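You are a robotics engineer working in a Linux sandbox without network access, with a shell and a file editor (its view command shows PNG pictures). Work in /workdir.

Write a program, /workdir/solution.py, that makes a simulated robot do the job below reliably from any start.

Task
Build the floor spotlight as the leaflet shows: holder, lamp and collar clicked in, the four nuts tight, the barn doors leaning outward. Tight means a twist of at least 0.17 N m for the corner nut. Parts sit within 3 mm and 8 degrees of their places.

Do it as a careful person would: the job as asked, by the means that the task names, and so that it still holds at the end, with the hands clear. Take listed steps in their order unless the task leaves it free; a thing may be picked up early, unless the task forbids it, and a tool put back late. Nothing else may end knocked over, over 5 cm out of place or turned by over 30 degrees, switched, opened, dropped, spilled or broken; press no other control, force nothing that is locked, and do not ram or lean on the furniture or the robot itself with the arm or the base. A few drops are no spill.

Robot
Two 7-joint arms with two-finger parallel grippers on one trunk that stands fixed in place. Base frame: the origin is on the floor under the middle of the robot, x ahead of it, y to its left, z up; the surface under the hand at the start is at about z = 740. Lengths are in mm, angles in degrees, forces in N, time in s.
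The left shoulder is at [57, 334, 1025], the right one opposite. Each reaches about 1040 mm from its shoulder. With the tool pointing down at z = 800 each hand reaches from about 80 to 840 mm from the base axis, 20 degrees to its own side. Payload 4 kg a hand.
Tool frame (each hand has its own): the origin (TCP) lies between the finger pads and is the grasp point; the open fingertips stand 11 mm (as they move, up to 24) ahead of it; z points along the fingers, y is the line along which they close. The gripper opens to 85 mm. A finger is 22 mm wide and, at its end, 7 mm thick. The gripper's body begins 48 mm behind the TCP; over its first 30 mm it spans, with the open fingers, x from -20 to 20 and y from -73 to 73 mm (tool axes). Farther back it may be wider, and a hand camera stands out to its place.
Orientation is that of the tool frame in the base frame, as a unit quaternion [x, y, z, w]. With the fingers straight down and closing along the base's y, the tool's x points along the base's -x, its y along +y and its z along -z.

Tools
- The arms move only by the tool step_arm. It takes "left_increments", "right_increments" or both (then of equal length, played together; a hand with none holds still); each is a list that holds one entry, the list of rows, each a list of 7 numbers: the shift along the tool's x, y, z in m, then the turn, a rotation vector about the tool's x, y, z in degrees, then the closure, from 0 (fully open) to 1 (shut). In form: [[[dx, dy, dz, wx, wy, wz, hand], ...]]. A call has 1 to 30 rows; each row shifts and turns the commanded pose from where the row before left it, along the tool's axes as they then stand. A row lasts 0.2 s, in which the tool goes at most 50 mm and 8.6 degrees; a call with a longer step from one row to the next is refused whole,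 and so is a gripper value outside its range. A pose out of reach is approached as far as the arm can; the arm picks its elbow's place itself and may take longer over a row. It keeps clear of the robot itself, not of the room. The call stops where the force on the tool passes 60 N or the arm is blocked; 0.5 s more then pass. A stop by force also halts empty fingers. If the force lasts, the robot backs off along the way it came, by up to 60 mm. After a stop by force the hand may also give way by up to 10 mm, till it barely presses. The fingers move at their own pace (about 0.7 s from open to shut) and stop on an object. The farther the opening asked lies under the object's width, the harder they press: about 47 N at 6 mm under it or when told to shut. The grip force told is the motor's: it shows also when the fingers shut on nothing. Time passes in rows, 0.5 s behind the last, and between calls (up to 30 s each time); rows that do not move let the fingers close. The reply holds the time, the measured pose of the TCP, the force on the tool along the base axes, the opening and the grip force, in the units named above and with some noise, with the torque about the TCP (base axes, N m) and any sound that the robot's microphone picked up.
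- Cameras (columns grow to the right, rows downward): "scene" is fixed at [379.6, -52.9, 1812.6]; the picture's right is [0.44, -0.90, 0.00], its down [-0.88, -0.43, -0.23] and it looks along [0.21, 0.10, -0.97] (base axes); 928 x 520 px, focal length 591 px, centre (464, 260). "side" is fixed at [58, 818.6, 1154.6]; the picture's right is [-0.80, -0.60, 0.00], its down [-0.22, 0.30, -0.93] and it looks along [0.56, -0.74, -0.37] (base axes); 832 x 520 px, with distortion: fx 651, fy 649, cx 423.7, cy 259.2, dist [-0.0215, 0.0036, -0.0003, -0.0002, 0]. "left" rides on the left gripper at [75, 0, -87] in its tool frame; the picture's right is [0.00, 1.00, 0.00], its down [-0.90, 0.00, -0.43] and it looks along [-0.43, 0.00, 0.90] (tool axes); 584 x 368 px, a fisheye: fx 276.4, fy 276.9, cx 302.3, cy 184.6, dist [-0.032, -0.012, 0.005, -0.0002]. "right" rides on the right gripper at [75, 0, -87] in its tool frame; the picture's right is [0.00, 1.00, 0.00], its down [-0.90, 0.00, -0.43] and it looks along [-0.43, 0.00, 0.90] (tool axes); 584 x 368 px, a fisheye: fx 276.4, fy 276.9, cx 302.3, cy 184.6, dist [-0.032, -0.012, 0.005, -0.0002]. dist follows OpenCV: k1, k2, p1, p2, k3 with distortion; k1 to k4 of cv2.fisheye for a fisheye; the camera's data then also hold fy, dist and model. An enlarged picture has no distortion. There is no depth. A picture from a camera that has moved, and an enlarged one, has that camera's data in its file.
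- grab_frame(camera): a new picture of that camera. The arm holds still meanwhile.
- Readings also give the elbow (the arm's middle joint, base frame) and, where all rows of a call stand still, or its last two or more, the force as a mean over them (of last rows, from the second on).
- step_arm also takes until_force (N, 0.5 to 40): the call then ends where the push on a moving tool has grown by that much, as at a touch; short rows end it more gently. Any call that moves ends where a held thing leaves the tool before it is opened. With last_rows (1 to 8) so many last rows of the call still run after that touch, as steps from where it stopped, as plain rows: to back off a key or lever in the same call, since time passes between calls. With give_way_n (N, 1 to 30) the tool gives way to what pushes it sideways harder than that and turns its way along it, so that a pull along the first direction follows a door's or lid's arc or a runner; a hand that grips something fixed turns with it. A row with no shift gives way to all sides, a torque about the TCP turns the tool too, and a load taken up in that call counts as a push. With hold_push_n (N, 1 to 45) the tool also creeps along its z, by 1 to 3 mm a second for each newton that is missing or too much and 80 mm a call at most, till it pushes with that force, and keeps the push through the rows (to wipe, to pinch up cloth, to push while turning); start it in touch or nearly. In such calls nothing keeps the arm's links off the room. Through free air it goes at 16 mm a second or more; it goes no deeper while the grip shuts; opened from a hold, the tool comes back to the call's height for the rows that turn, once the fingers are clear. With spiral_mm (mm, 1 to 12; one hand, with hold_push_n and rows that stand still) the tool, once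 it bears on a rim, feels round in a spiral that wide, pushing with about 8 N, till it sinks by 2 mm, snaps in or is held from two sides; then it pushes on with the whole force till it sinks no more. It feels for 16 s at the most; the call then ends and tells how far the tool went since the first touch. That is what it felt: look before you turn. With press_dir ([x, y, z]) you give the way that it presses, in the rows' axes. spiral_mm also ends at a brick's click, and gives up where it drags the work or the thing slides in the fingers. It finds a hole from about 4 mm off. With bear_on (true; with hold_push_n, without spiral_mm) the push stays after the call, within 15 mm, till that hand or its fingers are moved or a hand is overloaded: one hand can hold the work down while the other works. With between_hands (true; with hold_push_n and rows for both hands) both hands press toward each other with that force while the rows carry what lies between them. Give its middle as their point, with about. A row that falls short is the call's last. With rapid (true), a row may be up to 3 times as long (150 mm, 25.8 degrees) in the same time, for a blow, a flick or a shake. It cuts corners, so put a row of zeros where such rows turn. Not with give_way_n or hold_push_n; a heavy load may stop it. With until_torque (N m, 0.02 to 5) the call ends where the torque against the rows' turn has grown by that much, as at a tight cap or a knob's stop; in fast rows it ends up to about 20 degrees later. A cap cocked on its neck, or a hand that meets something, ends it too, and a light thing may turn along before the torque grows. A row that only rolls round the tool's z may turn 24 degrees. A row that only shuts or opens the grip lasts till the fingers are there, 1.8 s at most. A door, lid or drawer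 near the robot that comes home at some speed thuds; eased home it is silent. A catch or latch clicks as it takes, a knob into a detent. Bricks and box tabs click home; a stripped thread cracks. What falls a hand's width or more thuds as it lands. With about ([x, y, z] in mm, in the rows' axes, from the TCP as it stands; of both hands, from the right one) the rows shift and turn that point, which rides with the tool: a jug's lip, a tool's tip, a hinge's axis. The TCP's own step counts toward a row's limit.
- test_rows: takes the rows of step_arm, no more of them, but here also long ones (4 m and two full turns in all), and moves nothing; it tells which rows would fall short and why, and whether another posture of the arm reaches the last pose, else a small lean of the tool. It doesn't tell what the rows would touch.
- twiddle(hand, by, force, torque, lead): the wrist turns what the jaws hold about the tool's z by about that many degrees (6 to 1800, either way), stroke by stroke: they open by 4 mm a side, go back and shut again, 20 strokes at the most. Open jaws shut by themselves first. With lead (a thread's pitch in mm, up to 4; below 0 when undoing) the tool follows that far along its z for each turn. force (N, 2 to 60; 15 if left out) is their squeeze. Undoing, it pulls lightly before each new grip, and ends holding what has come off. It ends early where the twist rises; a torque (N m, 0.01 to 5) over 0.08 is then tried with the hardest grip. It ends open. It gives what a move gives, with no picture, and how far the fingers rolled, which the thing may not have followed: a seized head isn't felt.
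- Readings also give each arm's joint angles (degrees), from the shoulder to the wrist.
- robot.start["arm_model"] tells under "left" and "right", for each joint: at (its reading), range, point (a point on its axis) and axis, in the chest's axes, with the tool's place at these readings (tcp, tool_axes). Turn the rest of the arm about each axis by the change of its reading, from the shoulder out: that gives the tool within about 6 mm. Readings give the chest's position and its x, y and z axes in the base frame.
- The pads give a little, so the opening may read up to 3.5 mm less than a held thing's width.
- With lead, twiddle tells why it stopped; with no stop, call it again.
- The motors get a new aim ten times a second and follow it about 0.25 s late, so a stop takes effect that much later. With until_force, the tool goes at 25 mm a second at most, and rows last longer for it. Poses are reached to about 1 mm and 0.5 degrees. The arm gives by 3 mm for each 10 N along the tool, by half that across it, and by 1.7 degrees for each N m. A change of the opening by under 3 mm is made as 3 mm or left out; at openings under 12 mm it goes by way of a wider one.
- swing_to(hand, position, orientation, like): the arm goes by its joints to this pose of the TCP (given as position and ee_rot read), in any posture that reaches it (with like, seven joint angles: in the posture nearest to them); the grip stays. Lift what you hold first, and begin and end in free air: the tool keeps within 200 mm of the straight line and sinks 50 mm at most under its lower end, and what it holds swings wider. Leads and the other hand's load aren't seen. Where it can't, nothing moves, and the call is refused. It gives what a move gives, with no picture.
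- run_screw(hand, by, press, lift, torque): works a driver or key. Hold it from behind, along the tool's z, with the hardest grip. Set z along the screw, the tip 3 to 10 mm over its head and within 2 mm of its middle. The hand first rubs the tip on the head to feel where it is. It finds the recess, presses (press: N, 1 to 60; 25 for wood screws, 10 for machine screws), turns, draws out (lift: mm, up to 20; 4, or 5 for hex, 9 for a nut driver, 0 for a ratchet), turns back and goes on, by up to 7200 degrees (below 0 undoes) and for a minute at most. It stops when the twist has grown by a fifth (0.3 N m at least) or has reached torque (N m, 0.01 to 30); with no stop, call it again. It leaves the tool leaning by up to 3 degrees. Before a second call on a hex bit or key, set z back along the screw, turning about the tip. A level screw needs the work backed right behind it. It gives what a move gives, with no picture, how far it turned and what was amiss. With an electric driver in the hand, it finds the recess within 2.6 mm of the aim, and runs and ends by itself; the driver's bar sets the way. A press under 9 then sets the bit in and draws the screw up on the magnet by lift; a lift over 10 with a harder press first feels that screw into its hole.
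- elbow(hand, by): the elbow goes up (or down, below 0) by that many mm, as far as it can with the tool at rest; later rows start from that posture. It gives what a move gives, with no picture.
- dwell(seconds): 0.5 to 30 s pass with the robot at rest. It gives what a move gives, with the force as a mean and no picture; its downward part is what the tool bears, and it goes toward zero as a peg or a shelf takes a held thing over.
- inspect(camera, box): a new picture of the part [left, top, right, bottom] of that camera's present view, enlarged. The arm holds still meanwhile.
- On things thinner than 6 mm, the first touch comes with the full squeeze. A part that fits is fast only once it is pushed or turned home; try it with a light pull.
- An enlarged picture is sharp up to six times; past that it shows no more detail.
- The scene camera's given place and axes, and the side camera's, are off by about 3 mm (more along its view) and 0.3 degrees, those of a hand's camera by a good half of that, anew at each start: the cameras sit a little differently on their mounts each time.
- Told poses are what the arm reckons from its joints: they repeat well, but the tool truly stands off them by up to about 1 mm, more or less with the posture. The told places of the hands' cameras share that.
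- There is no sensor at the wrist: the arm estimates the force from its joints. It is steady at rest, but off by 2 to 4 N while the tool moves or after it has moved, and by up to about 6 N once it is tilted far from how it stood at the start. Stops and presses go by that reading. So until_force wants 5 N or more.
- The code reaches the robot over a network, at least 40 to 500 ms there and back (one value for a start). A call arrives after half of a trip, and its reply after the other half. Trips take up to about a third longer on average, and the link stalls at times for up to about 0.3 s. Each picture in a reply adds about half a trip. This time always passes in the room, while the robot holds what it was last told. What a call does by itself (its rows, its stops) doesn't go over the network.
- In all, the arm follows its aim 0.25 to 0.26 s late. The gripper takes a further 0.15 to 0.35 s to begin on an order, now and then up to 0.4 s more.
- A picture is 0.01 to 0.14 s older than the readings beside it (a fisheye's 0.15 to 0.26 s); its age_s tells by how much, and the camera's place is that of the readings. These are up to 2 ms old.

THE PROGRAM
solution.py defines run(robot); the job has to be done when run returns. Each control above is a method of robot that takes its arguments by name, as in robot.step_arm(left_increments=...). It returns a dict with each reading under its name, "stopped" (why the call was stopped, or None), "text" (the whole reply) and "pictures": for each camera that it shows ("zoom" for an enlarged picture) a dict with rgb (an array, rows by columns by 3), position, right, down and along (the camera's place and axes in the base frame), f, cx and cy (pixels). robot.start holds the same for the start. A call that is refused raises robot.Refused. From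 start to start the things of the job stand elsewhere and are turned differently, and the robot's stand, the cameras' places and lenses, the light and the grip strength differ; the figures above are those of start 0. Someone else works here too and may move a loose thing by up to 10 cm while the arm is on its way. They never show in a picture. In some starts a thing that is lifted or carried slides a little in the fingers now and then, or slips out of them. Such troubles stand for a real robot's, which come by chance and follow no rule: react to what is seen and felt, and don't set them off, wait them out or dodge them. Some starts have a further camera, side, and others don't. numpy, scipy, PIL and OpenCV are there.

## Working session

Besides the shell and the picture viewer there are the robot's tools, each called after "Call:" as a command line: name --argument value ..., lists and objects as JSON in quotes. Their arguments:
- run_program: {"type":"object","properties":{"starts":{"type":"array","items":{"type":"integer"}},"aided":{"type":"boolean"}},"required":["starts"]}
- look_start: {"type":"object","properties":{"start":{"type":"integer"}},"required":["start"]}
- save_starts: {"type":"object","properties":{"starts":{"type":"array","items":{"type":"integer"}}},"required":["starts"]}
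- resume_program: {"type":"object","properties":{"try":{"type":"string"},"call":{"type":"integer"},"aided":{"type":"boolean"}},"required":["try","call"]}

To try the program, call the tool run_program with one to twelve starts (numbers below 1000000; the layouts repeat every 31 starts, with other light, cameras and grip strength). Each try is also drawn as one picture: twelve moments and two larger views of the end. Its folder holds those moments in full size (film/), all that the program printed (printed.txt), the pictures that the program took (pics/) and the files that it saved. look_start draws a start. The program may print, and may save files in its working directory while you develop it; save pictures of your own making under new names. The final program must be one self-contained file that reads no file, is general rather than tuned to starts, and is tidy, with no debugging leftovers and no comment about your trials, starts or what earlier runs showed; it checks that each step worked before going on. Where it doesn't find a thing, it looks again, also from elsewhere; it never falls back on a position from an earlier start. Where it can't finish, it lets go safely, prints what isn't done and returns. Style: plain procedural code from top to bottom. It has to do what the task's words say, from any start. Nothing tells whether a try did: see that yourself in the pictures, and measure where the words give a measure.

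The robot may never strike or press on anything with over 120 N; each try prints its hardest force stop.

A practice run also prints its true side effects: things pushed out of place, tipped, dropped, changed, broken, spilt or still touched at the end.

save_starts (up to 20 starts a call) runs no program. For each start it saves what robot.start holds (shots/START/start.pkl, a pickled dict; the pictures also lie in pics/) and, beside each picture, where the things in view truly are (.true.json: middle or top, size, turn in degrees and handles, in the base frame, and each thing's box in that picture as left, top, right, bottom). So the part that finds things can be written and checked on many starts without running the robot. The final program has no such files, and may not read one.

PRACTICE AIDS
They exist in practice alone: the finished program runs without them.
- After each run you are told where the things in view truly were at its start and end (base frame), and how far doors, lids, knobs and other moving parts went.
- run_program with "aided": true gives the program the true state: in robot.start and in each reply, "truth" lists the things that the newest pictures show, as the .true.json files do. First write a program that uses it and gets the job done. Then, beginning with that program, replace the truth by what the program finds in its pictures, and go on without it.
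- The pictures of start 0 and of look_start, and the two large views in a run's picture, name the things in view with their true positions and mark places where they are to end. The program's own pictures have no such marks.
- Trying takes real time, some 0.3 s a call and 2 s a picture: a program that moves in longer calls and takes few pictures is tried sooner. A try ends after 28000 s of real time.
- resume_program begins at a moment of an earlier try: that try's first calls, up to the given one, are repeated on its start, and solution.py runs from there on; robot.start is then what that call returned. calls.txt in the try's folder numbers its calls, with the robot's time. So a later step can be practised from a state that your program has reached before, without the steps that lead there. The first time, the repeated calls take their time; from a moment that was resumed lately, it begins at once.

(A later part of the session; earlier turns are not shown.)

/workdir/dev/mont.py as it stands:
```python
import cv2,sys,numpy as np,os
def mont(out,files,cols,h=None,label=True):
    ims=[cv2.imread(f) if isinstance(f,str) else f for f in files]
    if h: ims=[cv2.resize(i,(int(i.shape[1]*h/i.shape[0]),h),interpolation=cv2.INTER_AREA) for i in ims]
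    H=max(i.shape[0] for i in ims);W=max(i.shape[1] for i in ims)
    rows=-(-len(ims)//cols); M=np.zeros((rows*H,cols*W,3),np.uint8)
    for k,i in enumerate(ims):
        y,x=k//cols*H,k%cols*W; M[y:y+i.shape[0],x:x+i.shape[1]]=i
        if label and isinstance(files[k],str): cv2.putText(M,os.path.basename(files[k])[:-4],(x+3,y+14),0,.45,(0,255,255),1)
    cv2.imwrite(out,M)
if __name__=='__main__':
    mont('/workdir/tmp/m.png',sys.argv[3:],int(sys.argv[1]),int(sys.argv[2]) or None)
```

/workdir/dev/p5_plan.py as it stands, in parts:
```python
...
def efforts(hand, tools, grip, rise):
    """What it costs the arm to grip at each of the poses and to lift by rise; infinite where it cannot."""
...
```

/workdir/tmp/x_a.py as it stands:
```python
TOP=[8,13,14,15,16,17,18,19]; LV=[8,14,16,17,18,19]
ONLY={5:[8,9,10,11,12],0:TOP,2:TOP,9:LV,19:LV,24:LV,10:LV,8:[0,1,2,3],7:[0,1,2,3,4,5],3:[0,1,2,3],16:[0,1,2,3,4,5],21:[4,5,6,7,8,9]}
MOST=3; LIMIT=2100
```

Call:
run_program --starts '[5,0,2,9,19,24,10,8,7,3,16,21]' --aided true

```text
start 5: the program ran to its end; ended at 1207 s after 570 calls; force stops 0; side effects: none; picture: runs/025_start5/film.png
truly, at the start (base frame, mm): spotlight chassis middle [709.0, 21.0, 806.0], turned -82.0 degrees; reflector middle [777.0, 330.0, 755.0], turned -168.0 degrees; spill ring middle [1016.0, 340.0, 750.0], turned -137.0 degrees; louvred panel middle [584.0, 202.0, 786.0], turned -90.0 degrees; plain panel middle [626.0, 202.0, 786.0], turned -90.0 degrees; louvred panel middle [668.0, 201.0, 786.0], turned -90.0 degrees; plain panel middle [710.0, 201.0, 786.0], turned -90.0 degrees; lens mount middle [785.0, -265.0, 751.0], turned 106.0 degrees; stepped lens middle [677.0, -148.0, 749.0], turned 177.0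 degrees; amber filter middle [585.0, -120.0, 752.0], turned 180.0 degrees; barn door leaf middle [599.0, 363.0, 752.0], turned 103.0 degrees; barn door leaf middle [532.0, 235.0, 747.0], turned 97.0 degrees; barn door leaf middle [755.0, 474.0, 744.0], turned 1.0 degrees; barn door leaf middle [708.0, 369.0, 743.0], turned -72.0 degrees; lamp holder middle [884.0, 141.0, 752.0], turned 9.0 degrees; lamp capsule middle [633.0, 438.0, 747.0], turned 155.0 degrees
truly, at the end (base frame, mm): spotlight chassis middle [715.0, 25.0, 806.0], turned -95.0 degrees; reflector middle [777.0, 330.0, 755.0], turned -168.0 degrees; spill ring middle [1016.0, 340.0, 750.0], turned -137.0 degrees; louvred panel middle [584.0, 202.0, 786.0], turned -90.0 degrees; plain panel middle [626.0, 202.0, 786.0], turned -90.0 degrees; louvred panel middle [668.0, 201.0, 786.0], turned -90.0 degrees; plain panel middle [710.0, 201.0, 786.0], turned -90.0 degrees; lens mount middle [714.0, 24.0, 861.0], turned 85.0 degrees; stepped lens middle [677.0, -148.0, 749.0], turned 177.0 degrees; amber filter middle [585.0, -120.0, 752.0], turned 180.0 degrees; barn door leaf middle [599.0, 363.0, 752.0], turned 103.0 degrees; barn door leaf middle [532.0, 235.0, 747.0], turned 97.0 degrees; barn door leaf middle [755.0, 474.0, 744.0], turned 1.0 degrees; barn door leaf middle [708.0, 369.0, 743.0], turned -72.0 degrees; lamp holder middle [884.0, 141.0, 752.0], turned 9.0 degrees; lamp capsule middle [633.0, 438.0, 747.0], turned 155.0 degrees
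nut: the nut is not tight
nut: the chassis is not where it was
nut: the nut is not tight
The spotlight is built.
calls 570 sim 1207 real 1939 cpu 30 steps 20

start 0: the program ran to its end; ended at 404 s after 219 calls; force stops 0; side effects: sp collar is still touched; picture: runs/025_start0/film.png
truly, at the start (base frame, mm): spotlight chassis middle [624.0, 108.0, 806.0], turned -72.0 degrees; reflector middle [621.0, 503.0, 755.0], turned 59.0 degrees; spill ring middle [886.0, 372.0, 750.0], turned 56.0 degrees; louvred panel middle [473.0, 249.0, 786.0], turned -77.0 degrees; plain panel middle [514.0, 259.0, 786.0], turned -77.0 degrees; louvred panel middle [555.0, 269.0, 786.0], turned -77.0 degrees; plain panel middle [596.0, 278.0, 786.0], turned -77.0 degrees; lens mount middle [743.0, -72.0, 755.0], turned -77.0 degrees; stepped lens middle [799.0, 79.0, 749.0], turned 167.0 degrees; amber filter middle [658.0, -283.0, 752.0], turned -155.0 degrees; barn door leaf middle [437.0, 162.0, 744.0], turned -72.0 degrees; barn door leaf middle [733.0, 290.0, 744.0], turned 31.0 degrees; barn door leaf middle [499.0, 63.0, 744.0], turned -175.0 degrees; barn door leaf middle [493.0, 487.0, 744.0], turned 9.0 degrees; lamp holder middle [421.0, 254.0, 752.0], turned -21.0 degrees; lamp capsule middle [747.0, 174.0, 747.0], turned 23.0 degrees
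truly, at the end (base frame, mm): spotlight chassis middle [624.0, 108.0, 806.0], turned -72.0 degrees; reflector middle [621.0, 503.0, 755.0], turned 59.0 degrees; spill ring middle [886.0, 372.0, 750.0], turned 56.0 degrees; louvred panel middle [473.0, 249.0, 786.0], turned -77.0 degrees; plain panel middle [514.0, 259.0, 786.0], turned -77.0 degrees; louvred panel middle [555.0, 269.0, 786.0], turned -77.0 degrees; plain panel middle [596.0, 278.0, 786.0], turned -77.0 degrees; lens mount middle [623.0, 106.0, 861.0], turned -72.0 degrees; stepped lens middle [623.0, 107.0, 879.0], turned -117.0 degrees; amber filter middle [658.0, -283.0, 752.0], turned -155.0 degrees; barn door leaf middle [437.0, 162.0, 744.0], turned -72.0 degrees; barn door leaf middle [733.0, 290.0, 744.0], turned 31.0 degrees; barn door leaf middle [499.0, 63.0, 744.0], turned -175.0 degrees; barn door leaf middle [493.0, 487.0, 744.0], turned 9.0 degrees; lamp holder middle [421.0, 254.0, 752.0], turned -21.0 degrees; lamp capsule middle [747.0, 174.0, 747.0], turned 23.0 degrees
collar: the collar has not clicked
collar: the collar has not clicked
collar: the collar has not clicked
collar: the collar has not clicked
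calls 219 sim 404 real 743 cpu 14 steps 14

start 2: the program ran to its end; ended at 855 s after 495 calls; force stops 0; side effects: none; picture: runs/025_start2/film.png
truly, at the start (base frame, mm): spotlight chassis middle [626.0, 67.0, 806.0], turned 0.0 degrees; reflector middle [739.0, 401.0, 755.0], turned 107.0 degrees; spill ring middle [817.0, 491.0, 750.0], turned -177.0 degrees; louvred panel middle [499.0, 295.0, 786.0], turned -97.0 degrees; plain panel middle [541.0, 290.0, 786.0], turned -97.0 degrees; louvred panel middle [582.0, 284.0, 786.0], turned -97.0 degrees; plain panel middle [624.0, 279.0, 786.0], turned -97.0 degrees; lens mount middle [608.0, -119.0, 755.0], turned -115.0 degrees; stepped lens middle [428.0, 17.0, 749.0], turned -172.0 degrees; amber filter middle [419.0, -217.0, 752.0], turned 166.0 degrees; barn door leaf middle [649.0, 443.0, 747.0], turned 43.0 degrees; barn door leaf middle [536.0, 480.0, 742.0], turned -72.0 degrees; barn door leaf middle [754.0, 246.0, 744.0], turned 57.0 degrees; barn door leaf middle [581.0, 558.0, 744.0], turned 166.0 degrees; lamp holder middle [648.0, 370.0, 752.0], turned 0.0 degrees; lamp capsule middle [683.0, 583.0, 747.0], turned 84.0 degrees
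truly, at the end (base frame, mm): spotlight chassis middle [626.0, 67.0, 806.0], turned 0.0 degrees; reflector middle [739.0, 401.0, 755.0], turned 107.0 degrees; spill ring middle [817.0, 491.0, 750.0], turned -177.0 degrees; louvred panel middle [499.0, 295.0, 786.0], turned -97.0 degrees; plain panel middle [541.0, 290.0, 786.0], turned -97.0 degrees; louvred panel middle [582.0, 284.0, 786.0], turned -97.0 degrees; plain panel middle [624.0, 279.0, 786.0], turned -97.0 degrees; lens mount middle [627.0, 68.0, 861.0], turned -180.0 degrees; stepped lens middle [627.0, 68.0, 870.0], turned -98.0 degrees; amber filter middle [627.0, 68.0, 892.0], turned 1.0 degrees; barn door leaf middle [581.0, 67.0, 901.0], turned 90.0 degrees; barn door leaf middle [628.0, 22.0, 901.0], turned -180.0 degrees; barn door leaf middle [674.0, 64.0, 906.0], turned -96.0 degrees; barn door leaf middle [627.0, 113.0, 901.0], turned 0.0 degrees; lamp holder middle [648.0, 370.0, 752.0], turned 0.0 degrees; lamp capsule middle [683.0, 583.0, 747.0], turned 84.0 degrees
leaf: the leaf is not in its seat
leaf: the leaf is not in its seat
leaf: the leaf will not go in
leaf: the leaf will not go in
The spotlight is built.
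calls 495 sim 854 real 1282 cpu 53 steps 20

start 9: the program ran to its end; ended at 609 s after 332 calls; force stops 0; side effects: none; picture: runs/025_start9/film.png
truly, at the start (base frame, mm): spotlight chassis middle [572.0, 193.0, 806.0], turned 105.0 degrees; reflector middle [618.0, 589.0, 755.0], turned 7.0 degrees; spill ring middle [527.0, 584.0, 750.0], turned -51.0 degrees; louvred panel middle [427.0, 342.0, 786.0], turned -84.0 degrees; plain panel middle [469.0, 346.0, 786.0], turned -84.0 degrees; louvred panel middle [511.0, 350.0, 786.0], turned -84.0 degrees; plain panel middle [552.0, 354.0, 786.0], turned -84.0 degrees; lens mount middle [689.0, -35.0, 753.0], turned 147.0 degrees; stepped lens middle [386.0, 201.0, 749.0], turned 16.0 degrees; amber filter middle [458.0, -10.0, 752.0], turned 34.0 degrees; barn door leaf middle [399.0, 493.0, 755.0], turned -175.0 degrees; barn door leaf middle [431.0, 593.0, 744.0], turned 84.0 degrees; barn door leaf middle [329.0, 380.0, 744.0], turned 2.0 degrees; barn door leaf middle [470.0, 483.0, 759.0], turned -87.0 degrees; lamp holder middle [583.0, 445.0, 752.0], turned -60.0 degrees; lamp capsule middle [447.0, 244.0, 747.0], turned -149.0 degrees
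truly, at the end (base frame, mm): spotlight chassis middle [572.0, 193.0, 806.0], turned 105.0 degrees; reflector middle [618.0, 589.0, 755.0], turned 7.0 degrees; spill ring middle [527.0, 584.0, 750.0], turned -51.0 degrees; louvred panel middle [427.0, 342.0, 786.0], turned -84.0 degrees; plain panel middle [469.0, 346.0, 786.0], turned -84.0 degrees; louvred panel middle [511.0, 350.0, 786.0], turned -84.0 degrees; plain panel middle [552.0, 354.0, 786.0], turned -84.0 degrees; lens mount middle [573.0, 192.0, 861.0], turned -165.0 degrees; stepped lens middle [386.0, 201.0, 749.0], turned 16.0 degrees; amber filter middle [458.0, -10.0, 752.0], turned 34.0 degrees; barn door leaf middle [399.0, 493.0, 755.0], turned -175.0 degrees; barn door leaf middle [529.0, 180.0, 901.0], turned 105.0 degrees; barn door leaf middle [578.0, 171.0, 879.0], turned -162.0 degrees; barn door leaf middle [470.0, 483.0, 759.0], turned -87.0 degrees; lamp holder middle [583.0, 445.0, 752.0], turned -60.0 degrees; lamp capsule middle [447.0, 244.0, 747.0], turned -149.0 degrees
leaf: the leaf will not go in
leaf: the leaf is not in its seat
leaf: the leaf is not in its seat
leaf: the leaf could not be gripped
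calls 332 sim 609 real 882 cpu 59 steps 17

start 19: the program ran to its end; ended at 510 s after 263 calls; force stops 0; side effects: none; picture: runs/025_start19/film.png
truly, at the start (base frame, mm): spotlight chassis middle [685.0, -76.0, 806.0], turned -91.0 degrees; reflector middle [737.0, 227.0, 755.0], turned -65.0 degrees; spill ring middle [628.0, 299.0, 750.0], turned 6.0 degrees; louvred panel middle [579.0, 117.0, 786.0], turned -91.0 degrees; plain panel middle [621.0, 116.0, 786.0], turned -91.0 degrees; louvred panel middle [663.0, 116.0, 786.0], turned -91.0 degrees; plain panel middle [705.0, 115.0, 786.0], turned -91.0 degrees; lens mount middle [701.0, -273.0, 754.0], turned 105.0 degrees; stepped lens middle [537.0, -191.0, 749.0], turned -112.0 degrees; amber filter middle [548.0, -455.0, 752.0], turned -118.0 degrees; barn door leaf middle [829.0, 201.0, 744.0], turned -124.0 degrees; barn door leaf middle [555.0, 7.0, 744.0], turned -20.0 degrees; barn door leaf middle [752.0, 317.0, 744.0], turned 28.0 degrees; barn door leaf middle [517.0, 162.0, 746.0], turned 121.0 degrees; lamp holder middle [813.0, -8.0, 752.0], turned 16.0 degrees; lamp capsule middle [940.0, 175.0, 747.0], turned -39.0 degrees
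truly, at the end (base frame, mm): spotlight chassis middle [685.0, -76.0, 806.0], turned -91.0 degrees; reflector middle [737.0, 227.0, 755.0], turned -65.0 degrees; spill ring middle [628.0, 299.0, 750.0], turned 6.0 degrees; louvred panel middle [579.0, 117.0, 786.0], turned -91.0 degrees; plain panel middle [621.0, 116.0, 786.0], turned -91.0 degrees; louvred panel middle [663.0, 116.0, 786.0], turned -91.0 degrees; plain panel middle [705.0, 115.0, 786.0], turned -91.0 degrees; lens mount middle [686.0, -75.0, 861.0], turned -91.0 degrees; stepped lens middle [537.0, -191.0, 749.0], turned -112.0 degrees; amber filter middle [548.0, -455.0, 752.0], turned -118.0 degrees; barn door leaf middle [829.0, 201.0, 744.0], turned -124.0 degrees; barn door leaf middle [555.0, 7.0, 744.0], turned -20.0 degrees; barn door leaf middle [771.0, 291.0, 744.0], turned 28.0 degrees; barn door leaf middle [732.0, -76.0, 901.0], turned -91.0 degrees; lamp holder middle [813.0, -8.0, 752.0], turned 16.0 degrees; lamp capsule middle [940.0, 175.0, 747.0], turned -39.0 degrees
collar: the collar has slipped
collar: the arm was stopped on its way
leaf: the leaf could not be gripped
leaf: the leaf could not be gripped
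leaf: the leaf could not be gripped
leaf: the leaf is not in its seat
calls 263 sim 509 real 610 cpu 77 steps 16

start 24: the program ran to its end; ended at 572 s after 348 calls; force stops 0; side effects: none; picture: runs/025_start24/film.png
truly, at the start (base frame, mm): spotlight chassis middle [669.0, -45.0, 806.0], turned -100.0 degrees; reflector middle [559.0, 335.0, 755.0], turned 162.0 degrees; spill ring middle [755.0, 260.0, 750.0], turned -96.0 degrees; louvred panel middle [572.0, 130.0, 786.0], turned -99.0 degrees; plain panel middle [613.0, 124.0, 786.0], turned -99.0 degrees; louvred panel middle [655.0, 117.0, 786.0], turned -99.0 degrees; plain panel middle [696.0, 111.0, 786.0], turned -99.0 degrees; lens mount middle [687.0, -267.0, 755.0], turned -22.0 degrees; stepped lens middle [506.0, -23.0, 749.0], turned 93.0 degrees; amber filter middle [547.0, -484.0, 752.0], turned -100.0 degrees; barn door leaf middle [663.0, 294.0, 744.0], turned -139.0 degrees; barn door leaf middle [810.0, -44.0, 744.0], turned 16.0 degrees; barn door leaf middle [944.0, 257.0, 744.0], turned 175.0 degrees; barn door leaf middle [837.0, 366.0, 744.0], turned -72.0 degrees; lamp holder middle [735.0, 372.0, 752.0], turned -50.0 degrees; lamp capsule middle [511.0, 54.0, 747.0], turned 99.0 degrees
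truly, at the end (base frame, mm): spotlight chassis middle [669.0, -45.0, 806.0], turned -100.0 degrees; reflector middle [559.0, 335.0, 755.0], turned 162.0 degrees; spill ring middle [755.0, 260.0, 750.0], turned -96.0 degrees; louvred panel middle [572.0, 130.0, 786.0], turned -99.0 degrees; plain panel middle [613.0, 124.0, 786.0], turned -99.0 degrees; louvred panel middle [655.0, 117.0, 786.0], turned -99.0 degrees; plain panel middle [698.0, 125.0, 786.0], turned -99.0 degrees; lens mount middle [667.0, -46.0, 861.0], turned 80.0 degrees; stepped lens middle [506.0, -23.0, 749.0], turned 93.0 degrees; amber filter middle [547.0, -484.0, 752.0], turned -100.0 degrees; barn door leaf middle [663.0, 294.0, 744.0], turned -139.0 degrees; barn door leaf middle [713.0, 61.0, 764.0], turned -1.0 degrees; barn door leaf middle [944.0, 257.0, 744.0], turned 175.0 degrees; barn door leaf middle [713.0, -54.0, 901.0], turned -100.0 degrees; lamp holder middle [735.0, 372.0, 752.0], turned -50.0 degrees; lamp capsule middle [511.0, 54.0, 747.0], turned 99.0 degrees
leaf: the leaf is not in its seat
leaf: the leaf is not in its seat
leaf: the leaf will not go in
leaf: the leaf is not in its seat
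leaf: the leaf is not where it was
calls 348 sim 572 real 853 cpu 54 steps 17

start 10: the program ran to its end; ended at 1809 s after 691 calls; force stops 0; side effects: sp plate on the floor; picture: runs/025_start10/film.png
truly, at the start (base frame, mm): spotlight chassis middle [611.0, 157.0, 806.0], turned -177.0 degrees; reflector middle [834.0, 411.0, 755.0], turned 22.0 degrees; spill ring middle [422.0, 350.0, 750.0], turned -116.0 degrees; louvred panel middle [489.0, 316.0, 786.0], turned -87.0 degrees; plain panel middle [531.0, 318.0, 786.0], turned -87.0 degrees; louvred panel middle [573.0, 320.0, 786.0], turned -87.0 degrees; plain panel middle [615.0, 323.0, 786.0], turned -87.0 degrees; lens mount middle [745.0, -64.0, 754.0], turned 29.0 degrees; stepped lens middle [794.0, -266.0, 749.0], turned -123.0 degrees; amber filter middle [555.0, -223.0, 752.0], turned 141.0 degrees; barn door leaf middle [666.0, 336.0, 746.0], turned 85.0 degrees; barn door leaf middle [757.0, 583.0, 744.0], turned 1.0 degrees; barn door leaf middle [432.0, 217.0, 744.0], turned -54.0 degrees; barn door leaf middle [549.0, 608.0, 744.0], turned 2.0 degrees; lamp holder middle [738.0, 512.0, 752.0], turned -56.0 degrees; lamp capsule middle [794.0, 267.0, 747.0], turned -172.0 degrees
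truly, at the end (base frame, mm): spotlight chassis middle [611.0, 157.0, 806.0], turned -177.0 degrees; reflector middle [834.0, 411.0, 755.0], turned 22.0 degrees; spill ring middle [422.0, 350.0, 750.0], turned -116.0 degrees; louvred panel middle [489.0, 316.0, 786.0], turned -87.0 degrees; plain panel middle [531.0, 318.0, 786.0], turned -87.0 degrees; louvred panel middle [573.0, 320.0, 786.0], turned -87.0 degrees; plain panel middle [615.0, 323.0, 786.0], turned -87.0 degrees; lens mount middle [170.0, -286.0, 7.0], turned 116.0 degrees; stepped lens middle [794.0, -266.0, 749.0], turned -123.0 degrees; amber filter middle [555.0, -223.0, 752.0], turned 141.0 degrees; barn door leaf middle [666.0, 336.0, 746.0], turned 85.0 degrees; barn door leaf middle [757.0, 583.0, 744.0], turned 1.0 degrees; barn door leaf middle [432.0, 217.0, 744.0], turned -54.0 degrees; barn door leaf middle [549.0, 608.0, 744.0], turned 2.0 degrees; lamp holder middle [738.0, 512.0, 752.0], turned -56.0 degrees; lamp capsule middle [794.0, 267.0, 747.0], turned -172.0 degrees
mount: the arm was stopped on its way
mount: there is no way to take a mount to its seat
mount: there is no way to take a mount to its seat
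mount: there is no way to take a mount to its seat
calls 691 sim 1809 real 2159 cpu 665 steps 14

start 8: the program ran to its end; ended at 659 s after 434 calls; force stops 0; side effects: none; picture: runs/025_start8/film.png
truly, at the start (base frame, mm): spotlight chassis middle [702.0, 119.0, 806.0], turned -161.0 degrees; reflector middle [688.0, 491.0, 755.0], turned -43.0 degrees; spill ring middle [867.0, 322.0, 750.0], turned 66.0 degrees; louvred panel middle [508.0, 253.0, 786.0], turned -86.0 degrees; plain panel middle [549.0, 256.0, 786.0], turned -86.0 degrees; louvred panel middle [591.0, 259.0, 786.0], turned -86.0 degrees; plain panel middle [633.0, 262.0, 786.0], turned -86.0 degrees; lens mount middle [715.0, -129.0, 755.0], turned -170.0 degrees; stepped lens middle [493.0, 65.0, 749.0], turned -14.0 degrees; amber filter middle [548.0, -37.0, 752.0], turned -59.0 degrees; barn door leaf middle [543.0, 439.0, 744.0], turned 13.0 degrees; barn door leaf middle [478.0, 154.0, 744.0], turned -78.0 degrees; barn door leaf middle [584.0, 514.0, 744.0], turned -162.0 degrees; barn door leaf middle [697.0, 376.0, 744.0], turned 123.0 degrees; lamp holder middle [565.0, 138.0, 752.0], turned 130.0 degrees; lamp capsule middle [581.0, 391.0, 753.0], turned 5.0 degrees
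truly, at the end (base frame, mm): spotlight chassis middle [702.0, 119.0, 806.0], turned -161.0 degrees; reflector middle [688.0, 491.0, 755.0], turned -43.0 degrees; spill ring middle [867.0, 322.0, 750.0], turned 66.0 degrees; louvred panel middle [508.0, 253.0, 786.0], turned -86.0 degrees; plain panel middle [549.0, 256.0, 786.0], turned -86.0 degrees; louvred panel middle [591.0, 259.0, 786.0], turned -86.0 degrees; plain panel middle [633.0, 262.0, 786.0], turned -86.0 degrees; lens mount middle [715.0, -129.0, 755.0], turned -170.0 degrees; stepped lens middle [493.0, 65.0, 749.0], turned -14.0 degrees; amber filter middle [548.0, -37.0, 752.0], turned -59.0 degrees; barn door leaf middle [543.0, 439.0, 744.0], turned 13.0 degrees; barn door leaf middle [478.0, 154.0, 744.0], turned -78.0 degrees; barn door leaf middle [584.0, 514.0, 744.0], turned -162.0 degrees; barn door leaf middle [697.0, 376.0, 744.0], turned 123.0 degrees; lamp holder middle [702.0, 119.0, 790.0], turned 90.0 degrees; lamp capsule middle [581.0, 391.0, 753.0], turned 5.0 degrees
holder: the holder is not in its seat
holder: the holder will not go in
holder: the holder will not go in
holder: the holder is not in its seat
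calls 434 sim 658 real 876 cpu 48 steps 16

start 7: the program ran to its end; ended at 616 s after 324 calls; force stops 0; side effects: sp panel0 is still touched; picture: runs/025_start7/film.png
truly, at the start (base frame, mm): spotlight chassis middle [594.0, -31.0, 806.0], turned -173.0 degrees; reflector middle [533.0, 431.0, 755.0], turned -76.0 degrees; spill ring middle [430.0, 174.0, 750.0], turned -152.0 degrees; louvred panel middle [492.0, 146.0, 786.0], turned -78.0 degrees; plain panel middle [533.0, 155.0, 786.0], turned -78.0 degrees; louvred panel middle [575.0, 164.0, 786.0], turned -78.0 degrees; plain panel middle [616.0, 172.0, 786.0], turned -78.0 degrees; lens mount middle [775.0, -180.0, 755.0], turned -78.0 degrees; stepped lens middle [655.0, -193.0, 749.0], turned -20.0 degrees; amber filter middle [543.0, -370.0, 752.0], turned 37.0 degrees; barn door leaf middle [602.0, 300.0, 747.0], turned -77.0 degrees; barn door leaf middle [726.0, 383.0, 744.0], turned -45.0 degrees; barn door leaf middle [612.0, 400.0, 744.0], turned -134.0 degrees; barn door leaf middle [410.0, 366.0, 744.0], turned -69.0 degrees; lamp holder middle [788.0, 103.0, 752.0], turned -125.0 degrees; lamp capsule middle [822.0, -44.0, 747.0], turned 5.0 degrees
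truly, at the end (base frame, mm): spotlight chassis middle [594.0, -32.0, 806.0], turned -174.0 degrees; reflector middle [594.0, -32.0, 789.0], turned -55.0 degrees; spill ring middle [595.0, -32.0, 808.0], turned 154.0 degrees; louvred panel middle [600.0, -69.0, 931.0], turned -176.0 degrees; plain panel middle [533.0, 155.0, 786.0], turned -78.0 degrees; louvred panel middle [575.0, 164.0, 786.0], turned -78.0 degrees; plain panel middle [616.0, 172.0, 786.0], turned -78.0 degrees; lens mount middle [775.0, -180.0, 755.0], turned -78.0 degrees; stepped lens middle [655.0, -193.0, 749.0], turned -20.0 degrees; amber filter middle [543.0, -370.0, 752.0], turned 37.0 degrees; barn door leaf middle [602.0, 300.0, 747.0], turned -77.0 degrees; barn door leaf middle [726.0, 383.0, 744.0], turned -45.0 degrees; barn door leaf middle [612.0, 400.0, 744.0], turned -134.0 degrees; barn door leaf middle [410.0, 366.0, 744.0], turned -69.0 degrees; lamp holder middle [594.0, -32.0, 786.0], turned -103.0 degrees; lamp capsule middle [594.0, -32.0, 809.0], turned 168.0 degrees
lamp: the lamp could not be gripped
louvred panel: the louvred panel will not go in
louvred panel: the louvred panel will not go in
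louvred panel: the louvred panel will not go in
louvred panel: the louvred panel will not go in
calls 324 sim 616 real 894 cpu 41 steps 18

start 3: the program ran to its end; ended at 353 s after 219 calls; force stops 0; side effects: none; picture: runs/025_start3/film.png
truly, at the start (base frame, mm): spotlight chassis middle [520.0, 362.0, 806.0], turned -50.0 degrees; reflector middle [571.0, 571.0, 755.0], turned 69.0 degrees; spill ring middle [460.0, 754.0, 750.0], turned 172.0 degrees; louvred panel middle [371.0, 544.0, 786.0], turned -59.0 degrees; plain panel middle [407.0, 565.0, 786.0], turned -59.0 degrees; louvred panel middle [443.0, 587.0, 786.0], turned -59.0 degrees; plain panel middle [480.0, 608.0, 786.0], turned -59.0 degrees; lens mount middle [765.0, 341.0, 755.0], turned 36.0 degrees; stepped lens middle [684.0, 67.0, 749.0], turned 102.0 degrees; amber filter middle [708.0, 195.0, 752.0], turned -13.0 degrees; barn door leaf middle [431.0, 479.0, 744.0], turned 26.0 degrees; barn door leaf middle [287.0, 570.0, 744.0], turned -42.0 degrees; barn door leaf middle [559.0, 796.0, 744.0], turned -30.0 degrees; barn door leaf middle [328.0, 796.0, 744.0], turned -18.0 degrees; lamp holder middle [577.0, 892.0, 752.0], turned 127.0 degrees; lamp capsule middle [394.0, 660.0, 752.0], turned -66.0 degrees
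truly, at the end (base frame, mm): spotlight chassis middle [520.0, 362.0, 806.0], turned -50.0 degrees; reflector middle [520.0, 363.0, 789.0], turned 34.0 degrees; spill ring middle [521.0, 363.0, 808.0], turned 123.0 degrees; louvred panel middle [371.0, 544.0, 786.0], turned -59.0 degrees; plain panel middle [407.0, 565.0, 786.0], turned -59.0 degrees; louvred panel middle [443.0, 587.0, 786.0], turned -59.0 degrees; plain panel middle [480.0, 608.0, 786.0], turned -59.0 degrees; lens mount middle [765.0, 341.0, 755.0], turned 36.0 degrees; stepped lens middle [684.0, 67.0, 749.0], turned 102.0 degrees; amber filter middle [708.0, 195.0, 752.0], turned -13.0 degrees; barn door leaf middle [431.0, 479.0, 744.0], turned 26.0 degrees; barn door leaf middle [287.0, 570.0, 744.0], turned -42.0 degrees; barn door leaf middle [559.0, 796.0, 744.0], turned -30.0 degrees; barn door leaf middle [328.0, 796.0, 744.0], turned -18.0 degrees; lamp holder middle [520.0, 362.0, 786.0], turned 120.0 degrees; lamp capsule middle [520.0, 362.0, 809.0], turned 94.0 degrees
lamp: there is no way to take a lamp to its seat
The spotlight is built.
calls 219 sim 353 real 567 cpu 51 steps 20

start 16: the program ran to its end; ended at 663 s after 382 calls; force stops 0; side effects: none; picture: runs/025_start16/film.png
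truly, at the start (base frame, mm): spotlight chassis middle [440.0, 472.0, 806.0], turned -51.0 degrees; reflector middle [210.0, 499.0, 755.0], turned -47.0 degrees; spill ring middle [149.0, 791.0, 750.0], turned -59.0 degrees; louvred panel middle [239.0, 547.0, 786.0], turned -51.0 degrees; plain panel middle [271.0, 574.0, 786.0], turned -51.0 degrees; louvred panel middle [304.0, 600.0, 786.0], turned -51.0 degrees; plain panel middle [337.0, 627.0, 786.0], turned -51.0 degrees; lens mount middle [802.0, 299.0, 747.0], turned 76.0 degrees; stepped lens middle [367.0, 333.0, 749.0], turned -108.0 degrees; amber filter middle [528.0, 350.0, 752.0], turned -54.0 degrees; barn door leaf middle [72.0, 709.0, 744.0], turned 54.0 degrees; barn door leaf middle [296.0, 459.0, 744.0], turned -47.0 degrees; barn door leaf middle [343.0, 901.0, 744.0], turned -103.0 degrees; barn door leaf middle [480.0, 628.0, 744.0], turned -6.0 degrees; lamp holder middle [300.0, 697.0, 752.0], turned -89.0 degrees; lamp capsule middle [381.0, 679.0, 747.0], turned 5.0 degrees
truly, at the end (base frame, mm): spotlight chassis middle [440.0, 472.0, 806.0], turned -51.0 degrees; reflector middle [439.0, 472.0, 789.0], turned 36.0 degrees; spill ring middle [439.0, 472.0, 808.0], turned -22.0 degrees; louvred panel middle [404.0, 443.0, 814.0], turned 129.0 degrees; plain panel middle [271.0, 574.0, 786.0], turned -51.0 degrees; louvred panel middle [474.0, 501.0, 814.0], turned -51.0 degrees; plain panel middle [337.0, 627.0, 786.0], turned -51.0 degrees; lens mount middle [802.0, 299.0, 747.0], turned 76.0 degrees; stepped lens middle [367.0, 333.0, 749.0], turned -108.0 degrees; amber filter middle [528.0, 350.0, 752.0], turned -54.0 degrees; barn door leaf middle [72.0, 709.0, 744.0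], turned 54.0 degrees; barn door leaf middle [296.0, 459.0, 744.0], turned -47.0 degrees; barn door leaf middle [343.0, 901.0, 744.0], turned -103.0 degrees; barn door leaf middle [480.0, 628.0, 744.0], turned -6.0 degrees; lamp holder middle [440.0, 472.0, 786.0], turned 176.0 degrees; lamp capsule middle [440.0, 472.0, 809.0], turned -125.0 degrees
ring: the ring is not where it was
The spotlight is built.
calls 382 sim 663 real 920 cpu 139 steps 20

start 21: the program ran to its end; ended at 199 s after 122 calls; force stops 0; side effects: sp panel0 is still touched; picture: runs/025_start21/film.png
truly, at the start (base frame, mm): spotlight chassis middle [698.0, -89.0, 806.0], turned 179.0 degrees; reflector middle [634.0, 402.0, 755.0], turned -145.0 degrees; spill ring middle [672.0, 219.0, 750.0], turned 92.0 degrees; louvred panel middle [501.0, 95.0, 786.0], turned -92.0 degrees; plain panel middle [542.0, 93.0, 786.0], turned -92.0 degrees; louvred panel middle [584.0, 91.0, 786.0], turned -92.0 degrees; plain panel middle [626.0, 89.0, 786.0], turned -92.0 degrees; lens mount middle [724.0, -313.0, 753.0], turned 71.0 degrees; stepped lens middle [435.0, -280.0, 749.0], turned -25.0 degrees; amber filter middle [552.0, -125.0, 752.0], turned -171.0 degrees; barn door leaf middle [444.0, 119.0, 744.0], turned -8.0 degrees; barn door leaf middle [780.0, 130.0, 751.0], turned -155.0 degrees; barn door leaf middle [515.0, -16.0, 744.0], turned 81.0 degrees; barn door leaf middle [525.0, 336.0, 744.0], turned 81.0 degrees; lamp holder middle [877.0, 308.0, 752.0], turned 71.0 degrees; lamp capsule middle [817.0, 222.0, 747.0], turned -153.0 degrees
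truly, at the end (base frame, mm): spotlight chassis middle [698.0, -89.0, 806.0], turned 179.0 degrees; reflector middle [634.0, 402.0, 755.0], turned -145.0 degrees; spill ring middle [672.0, 219.0, 750.0], turned 92.0 degrees; louvred panel middle [706.0, -48.0, 917.0], turned 179.0 degrees; plain panel middle [542.0, 92.0, 786.0], turned -92.0 degrees; louvred panel middle [697.0, -134.0, 814.0], turned 179.0 degrees; plain panel middle [627.0, 89.0, 786.0], turned -92.0 degrees; lens mount middle [724.0, -313.0, 753.0], turned 71.0 degrees; stepped lens middle [435.0, -280.0, 749.0], turned -25.0 degrees; amber filter middle [552.0, -125.0, 752.0], turned -171.0 degrees; barn door leaf middle [444.0, 119.0, 744.0], turned -8.0 degrees; barn door leaf middle [780.0, 130.0, 751.0], turned -155.0 degrees; barn door leaf middle [515.0, -16.0, 744.0], turned 81.0 degrees; barn door leaf middle [525.0, 336.0, 744.0], turned 81.0 degrees; lamp holder middle [877.0, 308.0, 752.0], turned 71.0 degrees; lamp capsule middle [817.0, 222.0, 747.0], turned -153.0 degrees
louvred panel: the louvred panel will not go in
louvred panel: the louvred panel will not go in
louvred panel: the louvred panel will not go in
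louvred panel: the louvred panel will not go in
calls 122 sim 199 real 395 cpu 19 steps 15
```

```bash
cd /workdir
cat > dev/lg.sh <<'E'
#!/bin/bash
# lg.sh run from-call to-call [width]: log excerpt without line records
awk -v a=$2 -v b=$3 '{ if (match($0,/#[0-9]+/)) n=substr($0,RSTART+1,RLENGTH-1)+0; if (n>=a && n<=b) print }' /workdir/runs/$1/log.txt | grep -v "${5:-^     line}" | sed -e 's/  */ /g' -e "s/'//g" | cut -c1-${4:-190}
E
chmod +x dev/lg.sh; grep -n STEP runs/025_start0/log.txt | tr '\n' ' '; dev/lg.sh 025_start0 70 150
```

```text
5:STEP 8 mount #27 13:STEP 8 mount #32 26:STEP 8 mount #42 45:STEP 8 mount #56 46:STEP 13 lens #56 53:STEP 13 lens #63 66:STEP 13 lens #73 87:STEP 13 lens #87 88:STEP 14 collar #87 94:STEP 14 collar #93 105:STEP 14 collar #103 125:STEP 14 collar #119 156:STEP 14 collar #147 185:STEP 14 collar #171 214:STEP 14 collar #195 243:STEP 14 collar #219 STEP 13 lens #73
 plan 0.0 last:left lean17 w54 gap4 gc0.9 0.0s
 > put_home #73 t124 real162
 travel left [622.6 107.9 918.4] ways 2 lack 0 err [-0.3 -0.3 -0.4] [-0.0 -0.1 0.5] q3 -48 4s
 locate chassis 0.68 at [623.9 108.7 805.5] moved [0.7 0.3 0.1] [-0.1 0.0 0.3] o0076_012.jpg 0.1s
 locate mount 0.75 at [624.4 108.9 860.3] moved [0.6 0.2 -0.1] [-0.0 0.0 -0.1] o0076_013.jpg 0.0s
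 truth off [-0.4 -0.9 0.7] tilt 0 mine 0 yaw -72.0 mine -162
 locate lens 0.79 at [622.6 108.0 893.0] moved [-0.2 -0.1 -0.5] [0.6 -0.0 0.1] o0078_014.jpg 0.0s
 truth off [-0.6 -1.0 1.0] tilt 0 mine 1 yaw 139.0 mine 108
 #83 t138 step_arm {until_force: 8} [624.8 108.4 894.7] F [-2.0 0.3 6.8] w 54.0 
 > check_seat #85 t142 real192
 locate lens 0.78 at [624.6 108.9 869.9] moved [-0.4 0.5 0.1] [0.7 0.2 0.7] o0087_015.jpg 0.0s
 truth off [-0.6 -0.9 0.1] tilt 0 mine 1 yaw 139.0 mine 109
 locate lens 0.78 at [624.6 108.9 869.8] moved [0.2 0.1 0.2] [0.9 0.3 0.7] o0087_016.jpg 0.0s
 truth off [-0.6 -0.9 0.2] tilt 0 mine 1 yaw 139.0 mine 109
STEP 13 lens #87
STEP 14 collar #87
 plan 2.3 first:right lean17 w82 gap25 gc0.8 last:right lean17 w82 gap10 gc0.8 0.4s
 travel left [197.0 706.0 960.0] ways 1 lack 0 err [-0.5 -0.7 0.8] [0.2 -0.0 -0.2] q3 -11 6s
 travel right [809.3 -213.2 860.0] ways 1 lack 0 err [-0.2 0.1 -0.7] [-0.3 -0.1 -0.1] q3 0 6s
 > refine #91 t158 real208
 locate collar 0.77 at [840.6 -204.4 752.2] moved [-0.5 -0.2 -0.0] [0.1 0.0 -0.1] o0093_017.jpg 0.2s
STEP 14 collar #93
 plan -0.7 first:right lean17 w82 gap25 gc0.8 last:right lean17 w82 gap10 gc0.8 0.2s
 > pick_up #93 t160 real211
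 travel right [828.6 -207.8 793.1] ways 1 lack 0 err [0.3 -0.3 -0.2] [0.0 0.1 -0.1] q3 0 2s
 locate collar 0.79 at [840.1 -204.7 751.7] moved [-0.5 -0.3 -0.4] [0.1 0.2 -0.0] o0097_018.jpg 0.0s
 #99 t168 step_arm {until_force: 8} [836.5 -205.5 763.3] F [1.3 -0.3 0.1] w 85.2 
 shut right 82.0 F [0.5 -0.1 0.1]
 locate collar 0.78 at [839.8 -204.2 791.7] moved [-0.2 0.4 -0.0] [0.1 -0.1 0.2] o0103_019.jpg 0.1s
STEP 14 collar #103
 plan 0.0 last:right lean17 w82 gap9 gc0.8 0.0s
 > put_home #103 t174 real228
 travel right [559.0 87.3 908.6] ways 2 lack 0 err [-0.0 -0.5 -0.2] [0.2 0.1 -0.2] q3 5 5s
 locate chassis 0.74 at [623.5 108.4 805.7] moved [-0.4 -0.3 0.1] [0.0 0.0 -0.3] o0106_020.jpg 0.1s
 locate mount 0.77 at [623.8 108.4 860.4] moved [-0.2 -0.0 -0.0] [-0.0 0.1 -0.1] o0106_021.jpg 0.0s
 truth off [0.2 -0.4 0.6] tilt 0 mine 0 yaw -72.0 mine -163
 locate collar 0.74 at [562.6 88.1 897.0] moved [0.0 -0.3 0.4] [-0.0 -0.2 0.0] o0108_022.jpg 0.1s
 #113 t189 step_arm {until_force: 8} [620.7 107.8 891.8] F [1.4 -0.7 -0.3] w 82.0 stopped in row 3 (right hand): the force on the tool changed by as much as was asked; the commanded pose now
 #114 t206 step_arm {hold_push_n: 12, spiral_mm: 2.5} [618.6 104.5 886.9] F [3.0 7.2 6.6] w 82.0 the right tool went since the first touch: [-2.5, -3.1, -4.7]
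 > check_seat #117 t211 real331
 locate collar 0.50 at [622.6 106.3 876.8] moved [0.7 0.6 1.4] [0.1 1.2 1.5] o0119_023.jpg 0.0s
 locate collar 0.44 at [622.8 107.0 877.0] moved [-1.0 -1.4 1.0] [2.6 0.4 0.7] o0119_024.jpg 0.0s
STEP 14 collar #119
 > click_in #119 t213 real333
 travel right [197.0 -706.0 960.0] ways 2 lack 0 err [-0.2 -1.1 -0.1] [-0.1 -0.1 0.4] q3 31 9s
 travel left [623.8 108.4 928.3] ways 1 lack 0 err [0.3 -0.4 0.3] [0.0 0.1 0.1] q3 -25 6s
 locate chassis 0.72 at [623.6 108.9 805.3] moved [0.1 0.5 -0.3] [-0.0 0.0 0.4] o0127_025.jpg 0.1s
 locate collar 0.25 at [623.8 108.3 873.5] moved [-0.1 -0.7 0.2] [-0.1 -0.0 -0.0] o0127_026.jpg 0.0s
 #131 t238 step_arm {until_force: 6} [624.1 107.9 912.5] F [-0.2 0.0 -0.2] w 56.8 stopped in row 4 (left hand): the force on the tool changed by as much as was asked; the commanded pose now 
 #132 t240 step_arm {hold_push_n: 12.0} [623.6 109.6 911.0] F [-3.8 3.0 12.7] w 54.4 
 #133 t242 step_arm {hold_push_n: 12.0} [624.3 107.9 911.2] F [-4.1 3.8 10.8] w 55.2 
 #134 t244 step_arm {hold_push_n: 18.0} [624.1 109.8 907.9] F [-2.8 4.6 16.6] w 56.0 
 #135 t246 step_arm {hold_push_n: 18.0} [624.7 109.4 906.1] F [-2.4 5.9 18.6] w 56.4 
 #136 t248 step_arm {hold_push_n: 24.0} [624.7 109.3 905.7] F [-2.9 7.6 23.9] w 56.8 
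 #137 t250 step_arm {hold_push_n: 24.0} [624.6 109.5 905.7] F [-1.7 8.2 24.0] w 56.8 
 #138 t253 step_arm {hold_push_n: 30.0} [624.1 110.7 904.9] F [-2.9 11.0 30.5] w 56.4 
 #139 t255 step_arm {hold_push_n: 30.0} [625.0 107.0 905.0] F [0.5 9.4 29.8] w 58.8 
 #140 t257 step_arm {hold_push_n: 35.0} [624.4 109.0 904.7] F [-1.3 11.1 34.1] w 58.0 
 #141 t259 step_arm {hold_push_n: 35.0} [624.4 108.9 904.7] F [-0.1 11.7 34.8] w 58.0 
 #142 t261 step_arm {hold_push_n: 40.0} [624.4 108.8 904.7] F [0.5 12.5 39.9] w 58.0 
 #143 t263 step_arm {hold_push_n: 40.0} [624.5 108.5 904.5] F [1.0 13.7 38.5] w 58.4 
 #144 t265 step_arm {hold_push_n: 45.0} [624.5 108.2 904.2] F [-0.3 14.4 45.2] w 58.4 
 #145 t267 step_arm {hold_push_n: 45.0} [624.5 108.3 904.3] F [2.3 13.6 43.9] w 58.4 
 #146 t269 step_arm {} [624.3 107.8 906.0] F [-1.3 0.2 1.3] w 56.8 stopped in row 5 (left hand): the held thing left the tool; the commanded pose is now the measured one
 !! click_in the collar has not clicked
 > recover #147 t271 real447
STEP 14 collar #147
 > click_in #147 t271 real447
 travel left [623.8 108.3 928.2] ways 1 lack 0 err [-0.1 -0.2 -0.4] [0.2 0.1 0.0] q3 -42 4s
 locate chassis 0.55 at [624.0 108.6 805.5] moved [0.4 -0.3 0.2] [-0.0 0.0 0.0] o0151_027.jpg 0.1s
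 locate collar 0.25 at [623.5 107.9 874.2] moved [-0.7 -0.1 0.5] [0.0 0.1 0.1] o0151_028.jpg 0.0s
```

```bash
cd /workdir && cat dev/ov.sh; grep -A28 "STEP 14" runs/025_start2/log.txt | grep -v "^     line" | grep -A22 "put_home" | cut -c1-170 | head -28; for s in 9 19 24; do grep -h "heard\|locate collar\|spiral" runs/025_start$s/log.txt | cut -c1-170 | head -9|tail -7; done; dev/ov.sh 025_start0 3 584 20 22 23 26 28 30
```

```text
#!/bin/bash
# ov.sh rundir cols height numbers...
d=$1; c=$2; h=$3; shift 3; f=""
for n in "$@"; do f="$f $(ls /workdir/runs/$d/o*_$(printf %03d $n).jpg)"; done
python3 /workdir/dev/mont.py $c $h $f
  > put_home #106 t160 real220
   travel right [627.1 1.8 908.3] ways 2 lack 0 err [0.7 0.4 -0.8] [0.0 0.1 -0.4] q3 -18 6s
   locate chassis 0.77 at [626.9 66.4 805.9] moved [0.5 -1.0 0.3] [0.0 -0.0 -0.1] o0109_021.jpg 0.2s
   locate mount 0.84 at [627.0 66.5 860.6] moved [0.0 -0.1 -0.1] [-0.0 0.1 0.0] o0109_022.jpg 0.0s
        truth off [-1.0 0.5 0.4] tilt 0 mine 0 yaw -180.0 mine -90
   locate collar 0.85 at [628.3 2.8 896.2] moved [0.6 -0.3 -0.1] [-0.1 -0.2 0.0] o0111_023.jpg 0.1s
   #116 t174 step_arm {'until_force': 8} [625.8 66.4 886.6] F [0.1 -1.2 3.3] w 82.0 
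  > check_seat #118 t177 real248
   locate collar 0.81 at [626.0 66.9 875.6] moved [-0.4 0.2 0.6] [0.3 -0.2 0.1] o0120_024.jpg 0.0s
   locate collar 0.81 at [626.0 66.9 875.6] moved [-1.0 0.4 -0.6] [0.2 -0.3 0.3] o0120_025.jpg 0.0s
STEP 14 collar #120
  > click_in #120 t178 real250
   travel right [197.0 -706.0 960.0] ways 1 lack 0 err [-1.3 -0.3 0.3] [0.3 0.1 -0.2] q3 25 9s
   travel left [626.9 66.5 928.5] ways 1 lack 0 err [0.1 0.1 -0.4] [0.2 0.1 -0.2] q3 -13 6s
   locate chassis 0.56 at [626.8 67.1 805.7] moved [-0.2 0.6 -0.2] [-0.0 -0.0 0.0] o0128_026.jpg 0.1s
   locate collar 0.80 at [625.5 67.6 874.7] moved [-1.3 0.5 1.1] [-0.0 0.2 0.2] o0128_027.jpg 0.0s
   #132 t202 step_arm {'until_force': 6} [625.8 67.2 907.6] F [-1.9 -1.2 1.1] w 56.4 stopped in row 5 (left hand): the force on the tool changed by as much as was asked; 
   #133 t204 step_arm {'hold_push_n': 12.0} [626.1 67.1 907.0] F [-2.9 -0.9 12.0] w 57.2 
   #134 t206 step_arm {'hold_push_n': 12.0} [626.2 67.7 907.8] F [-2.1 -1.4 14.1] w 53.6 
   #135 t208 step_arm {'hold_push_n': 18.0} [626.1 67.6 907.6] F [-2.0 -1.2 17.9] w 53.2 
   #136 t210 step_arm {'hold_push_n': 18.0} [626.1 67.6 907.6] F [-2.0 -1.2 18.0] w 53.2 
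   #137 t212 step_arm {'hold_push_n': 24.0} [625.8 67.3 907.1] F [-3.5 0.7 24.1] w 54.0 
   #138 t214 step_arm {'hold_push_n': 24.0} [625.6 67.4 907.1] F [-2.4 -0.2 24.0] w 54.0 
--
  > put_home #157 t244 real346
   travel left [625.5 42.6 938.1] ways 2 lack 0 err [0.2 0.2 -0.3] [0.0 0.1 0.2] q3 -11 8s
   locate chassis 0.55 at [626.8 67.2 805.7] moved [-0.0 0.1 0.0] [0.0 -0.1 -0.1] o0161_031.jpg 0.2s
   locate collar 0.77 at [626.1 67.5 874.5] moved [0.7 -0.2 -0.2] [-0.0 0.0 0.1] o0161_032.jpg 0.0s
   locate collar 0.90 at [527.0 -188.8 792.4] moved [-0.5 0.0 0.3] [0.2 0.2 0.1] o0082_011.jpg 0.1s
   locate collar 0.89 at [555.0 255.7 895.9] moved [0.3 0.3 -0.5] [-0.0 0.0 -0.1] o0087_014.jpg 0.1s
   #93 t176 step_arm {'hold_push_n': 12, 'spiral_mm': 2.5} [571.9 197.9 880.7] F [0.1 -0.2 0.9] w 81.9 the left tool went since the first touch: [-0.5, 5.4, -4.3] | stopp
   locate collar 0.60 at [573.0 197.7 871.0] moved [1.5 -0.8 -0.1] [-0.1 -0.8 -0.1] o0097_015.jpg 0.0s
   locate collar 0.81 at [572.9 193.3 875.6] moved [0.8 0.3 -0.7] [-0.0 -0.1 -0.2] o0097_016.jpg 0.0s
   locate collar 0.79 at [572.7 193.6 875.2] moved [0.8 0.6 1.1] [0.1 0.1 0.0] o0101_018.jpg 0.0s
   #112 t204 step_arm {'hold_push_n': 30.0} [573.1 193.7 906.4] F [-3.6 0.3 30.1] w 54.9 heard: snap
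   locate collar 0.85 at [693.1 -488.6 751.5] moved [-0.0 -0.4 -1.0] [0.0 -0.1 -0.1] o0082_012.jpg 0.1s
   locate collar 0.89 at [693.1 -488.8 751.5] moved [0.0 -0.2 0.0] [-0.1 -0.0 0.0] o0086_013.jpg 0.0s
   locate collar 0.90 at [693.3 -489.2 791.5] moved [0.1 -0.4 -0.1] [-0.2 -0.0 -0.1] o0092_014.jpg 0.1s
   locate collar 0.87 at [619.0 -75.2 897.3] moved [-0.0 -0.4 0.1] [0.1 0.0 -0.1] o0098_017.jpg 0.1s
   locate collar 0.81 at [685.1 -75.4 874.4] moved [0.5 0.3 -0.1] [-0.3 0.1 0.0] o0107_018.jpg 0.0s
   locate collar 0.81 at [685.1 -75.4 874.4] moved [0.9 0.4 -1.2] [-0.1 0.0 -0.1] o0107_019.jpg 0.0s
   locate collar 0.81 at [685.2 -76.1 874.1] moved [0.8 -0.4 1.0] [-0.0 0.1 -0.0] o0111_021.jpg 0.0s
   locate collar 0.92 at [745.9 -444.5 792.8] moved [0.4 -0.2 0.2] [0.1 0.1 -0.1] o0069_010.jpg 0.1s
   locate collar 0.88 at [604.4 -33.1 896.2] moved [0.3 -0.0 0.1] [-0.0 0.1 0.1] o0074_013.jpg 0.1s
   locate collar 0.82 at [669.0 -42.4 876.2] moved [-0.1 -0.4 -0.1] [-0.2 0.0 0.1] o0083_014.jpg 0.0s
   locate collar 0.82 at [669.0 -42.4 876.2] moved [0.2 0.1 -0.8] [-0.1 0.1 0.0] o0083_015.jpg 0.0s
   locate collar 0.78 at [668.6 -42.0 875.7] moved [-0.2 0.1 1.0] [-0.0 0.2 0.1] o0087_017.jpg 0.0s
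   #98 t134 step_arm {'hold_push_n': 30.0} [668.7 -41.7 907.0] F [-4.8 0.6 29.6] w 55.2 heard: snap
   locate collar 0.67 at [668.7 -42.4 875.4] moved [0.2 -0.1 -0.2] [-0.0 0.0 0.1] o0168_025.jpg 0.0s
```

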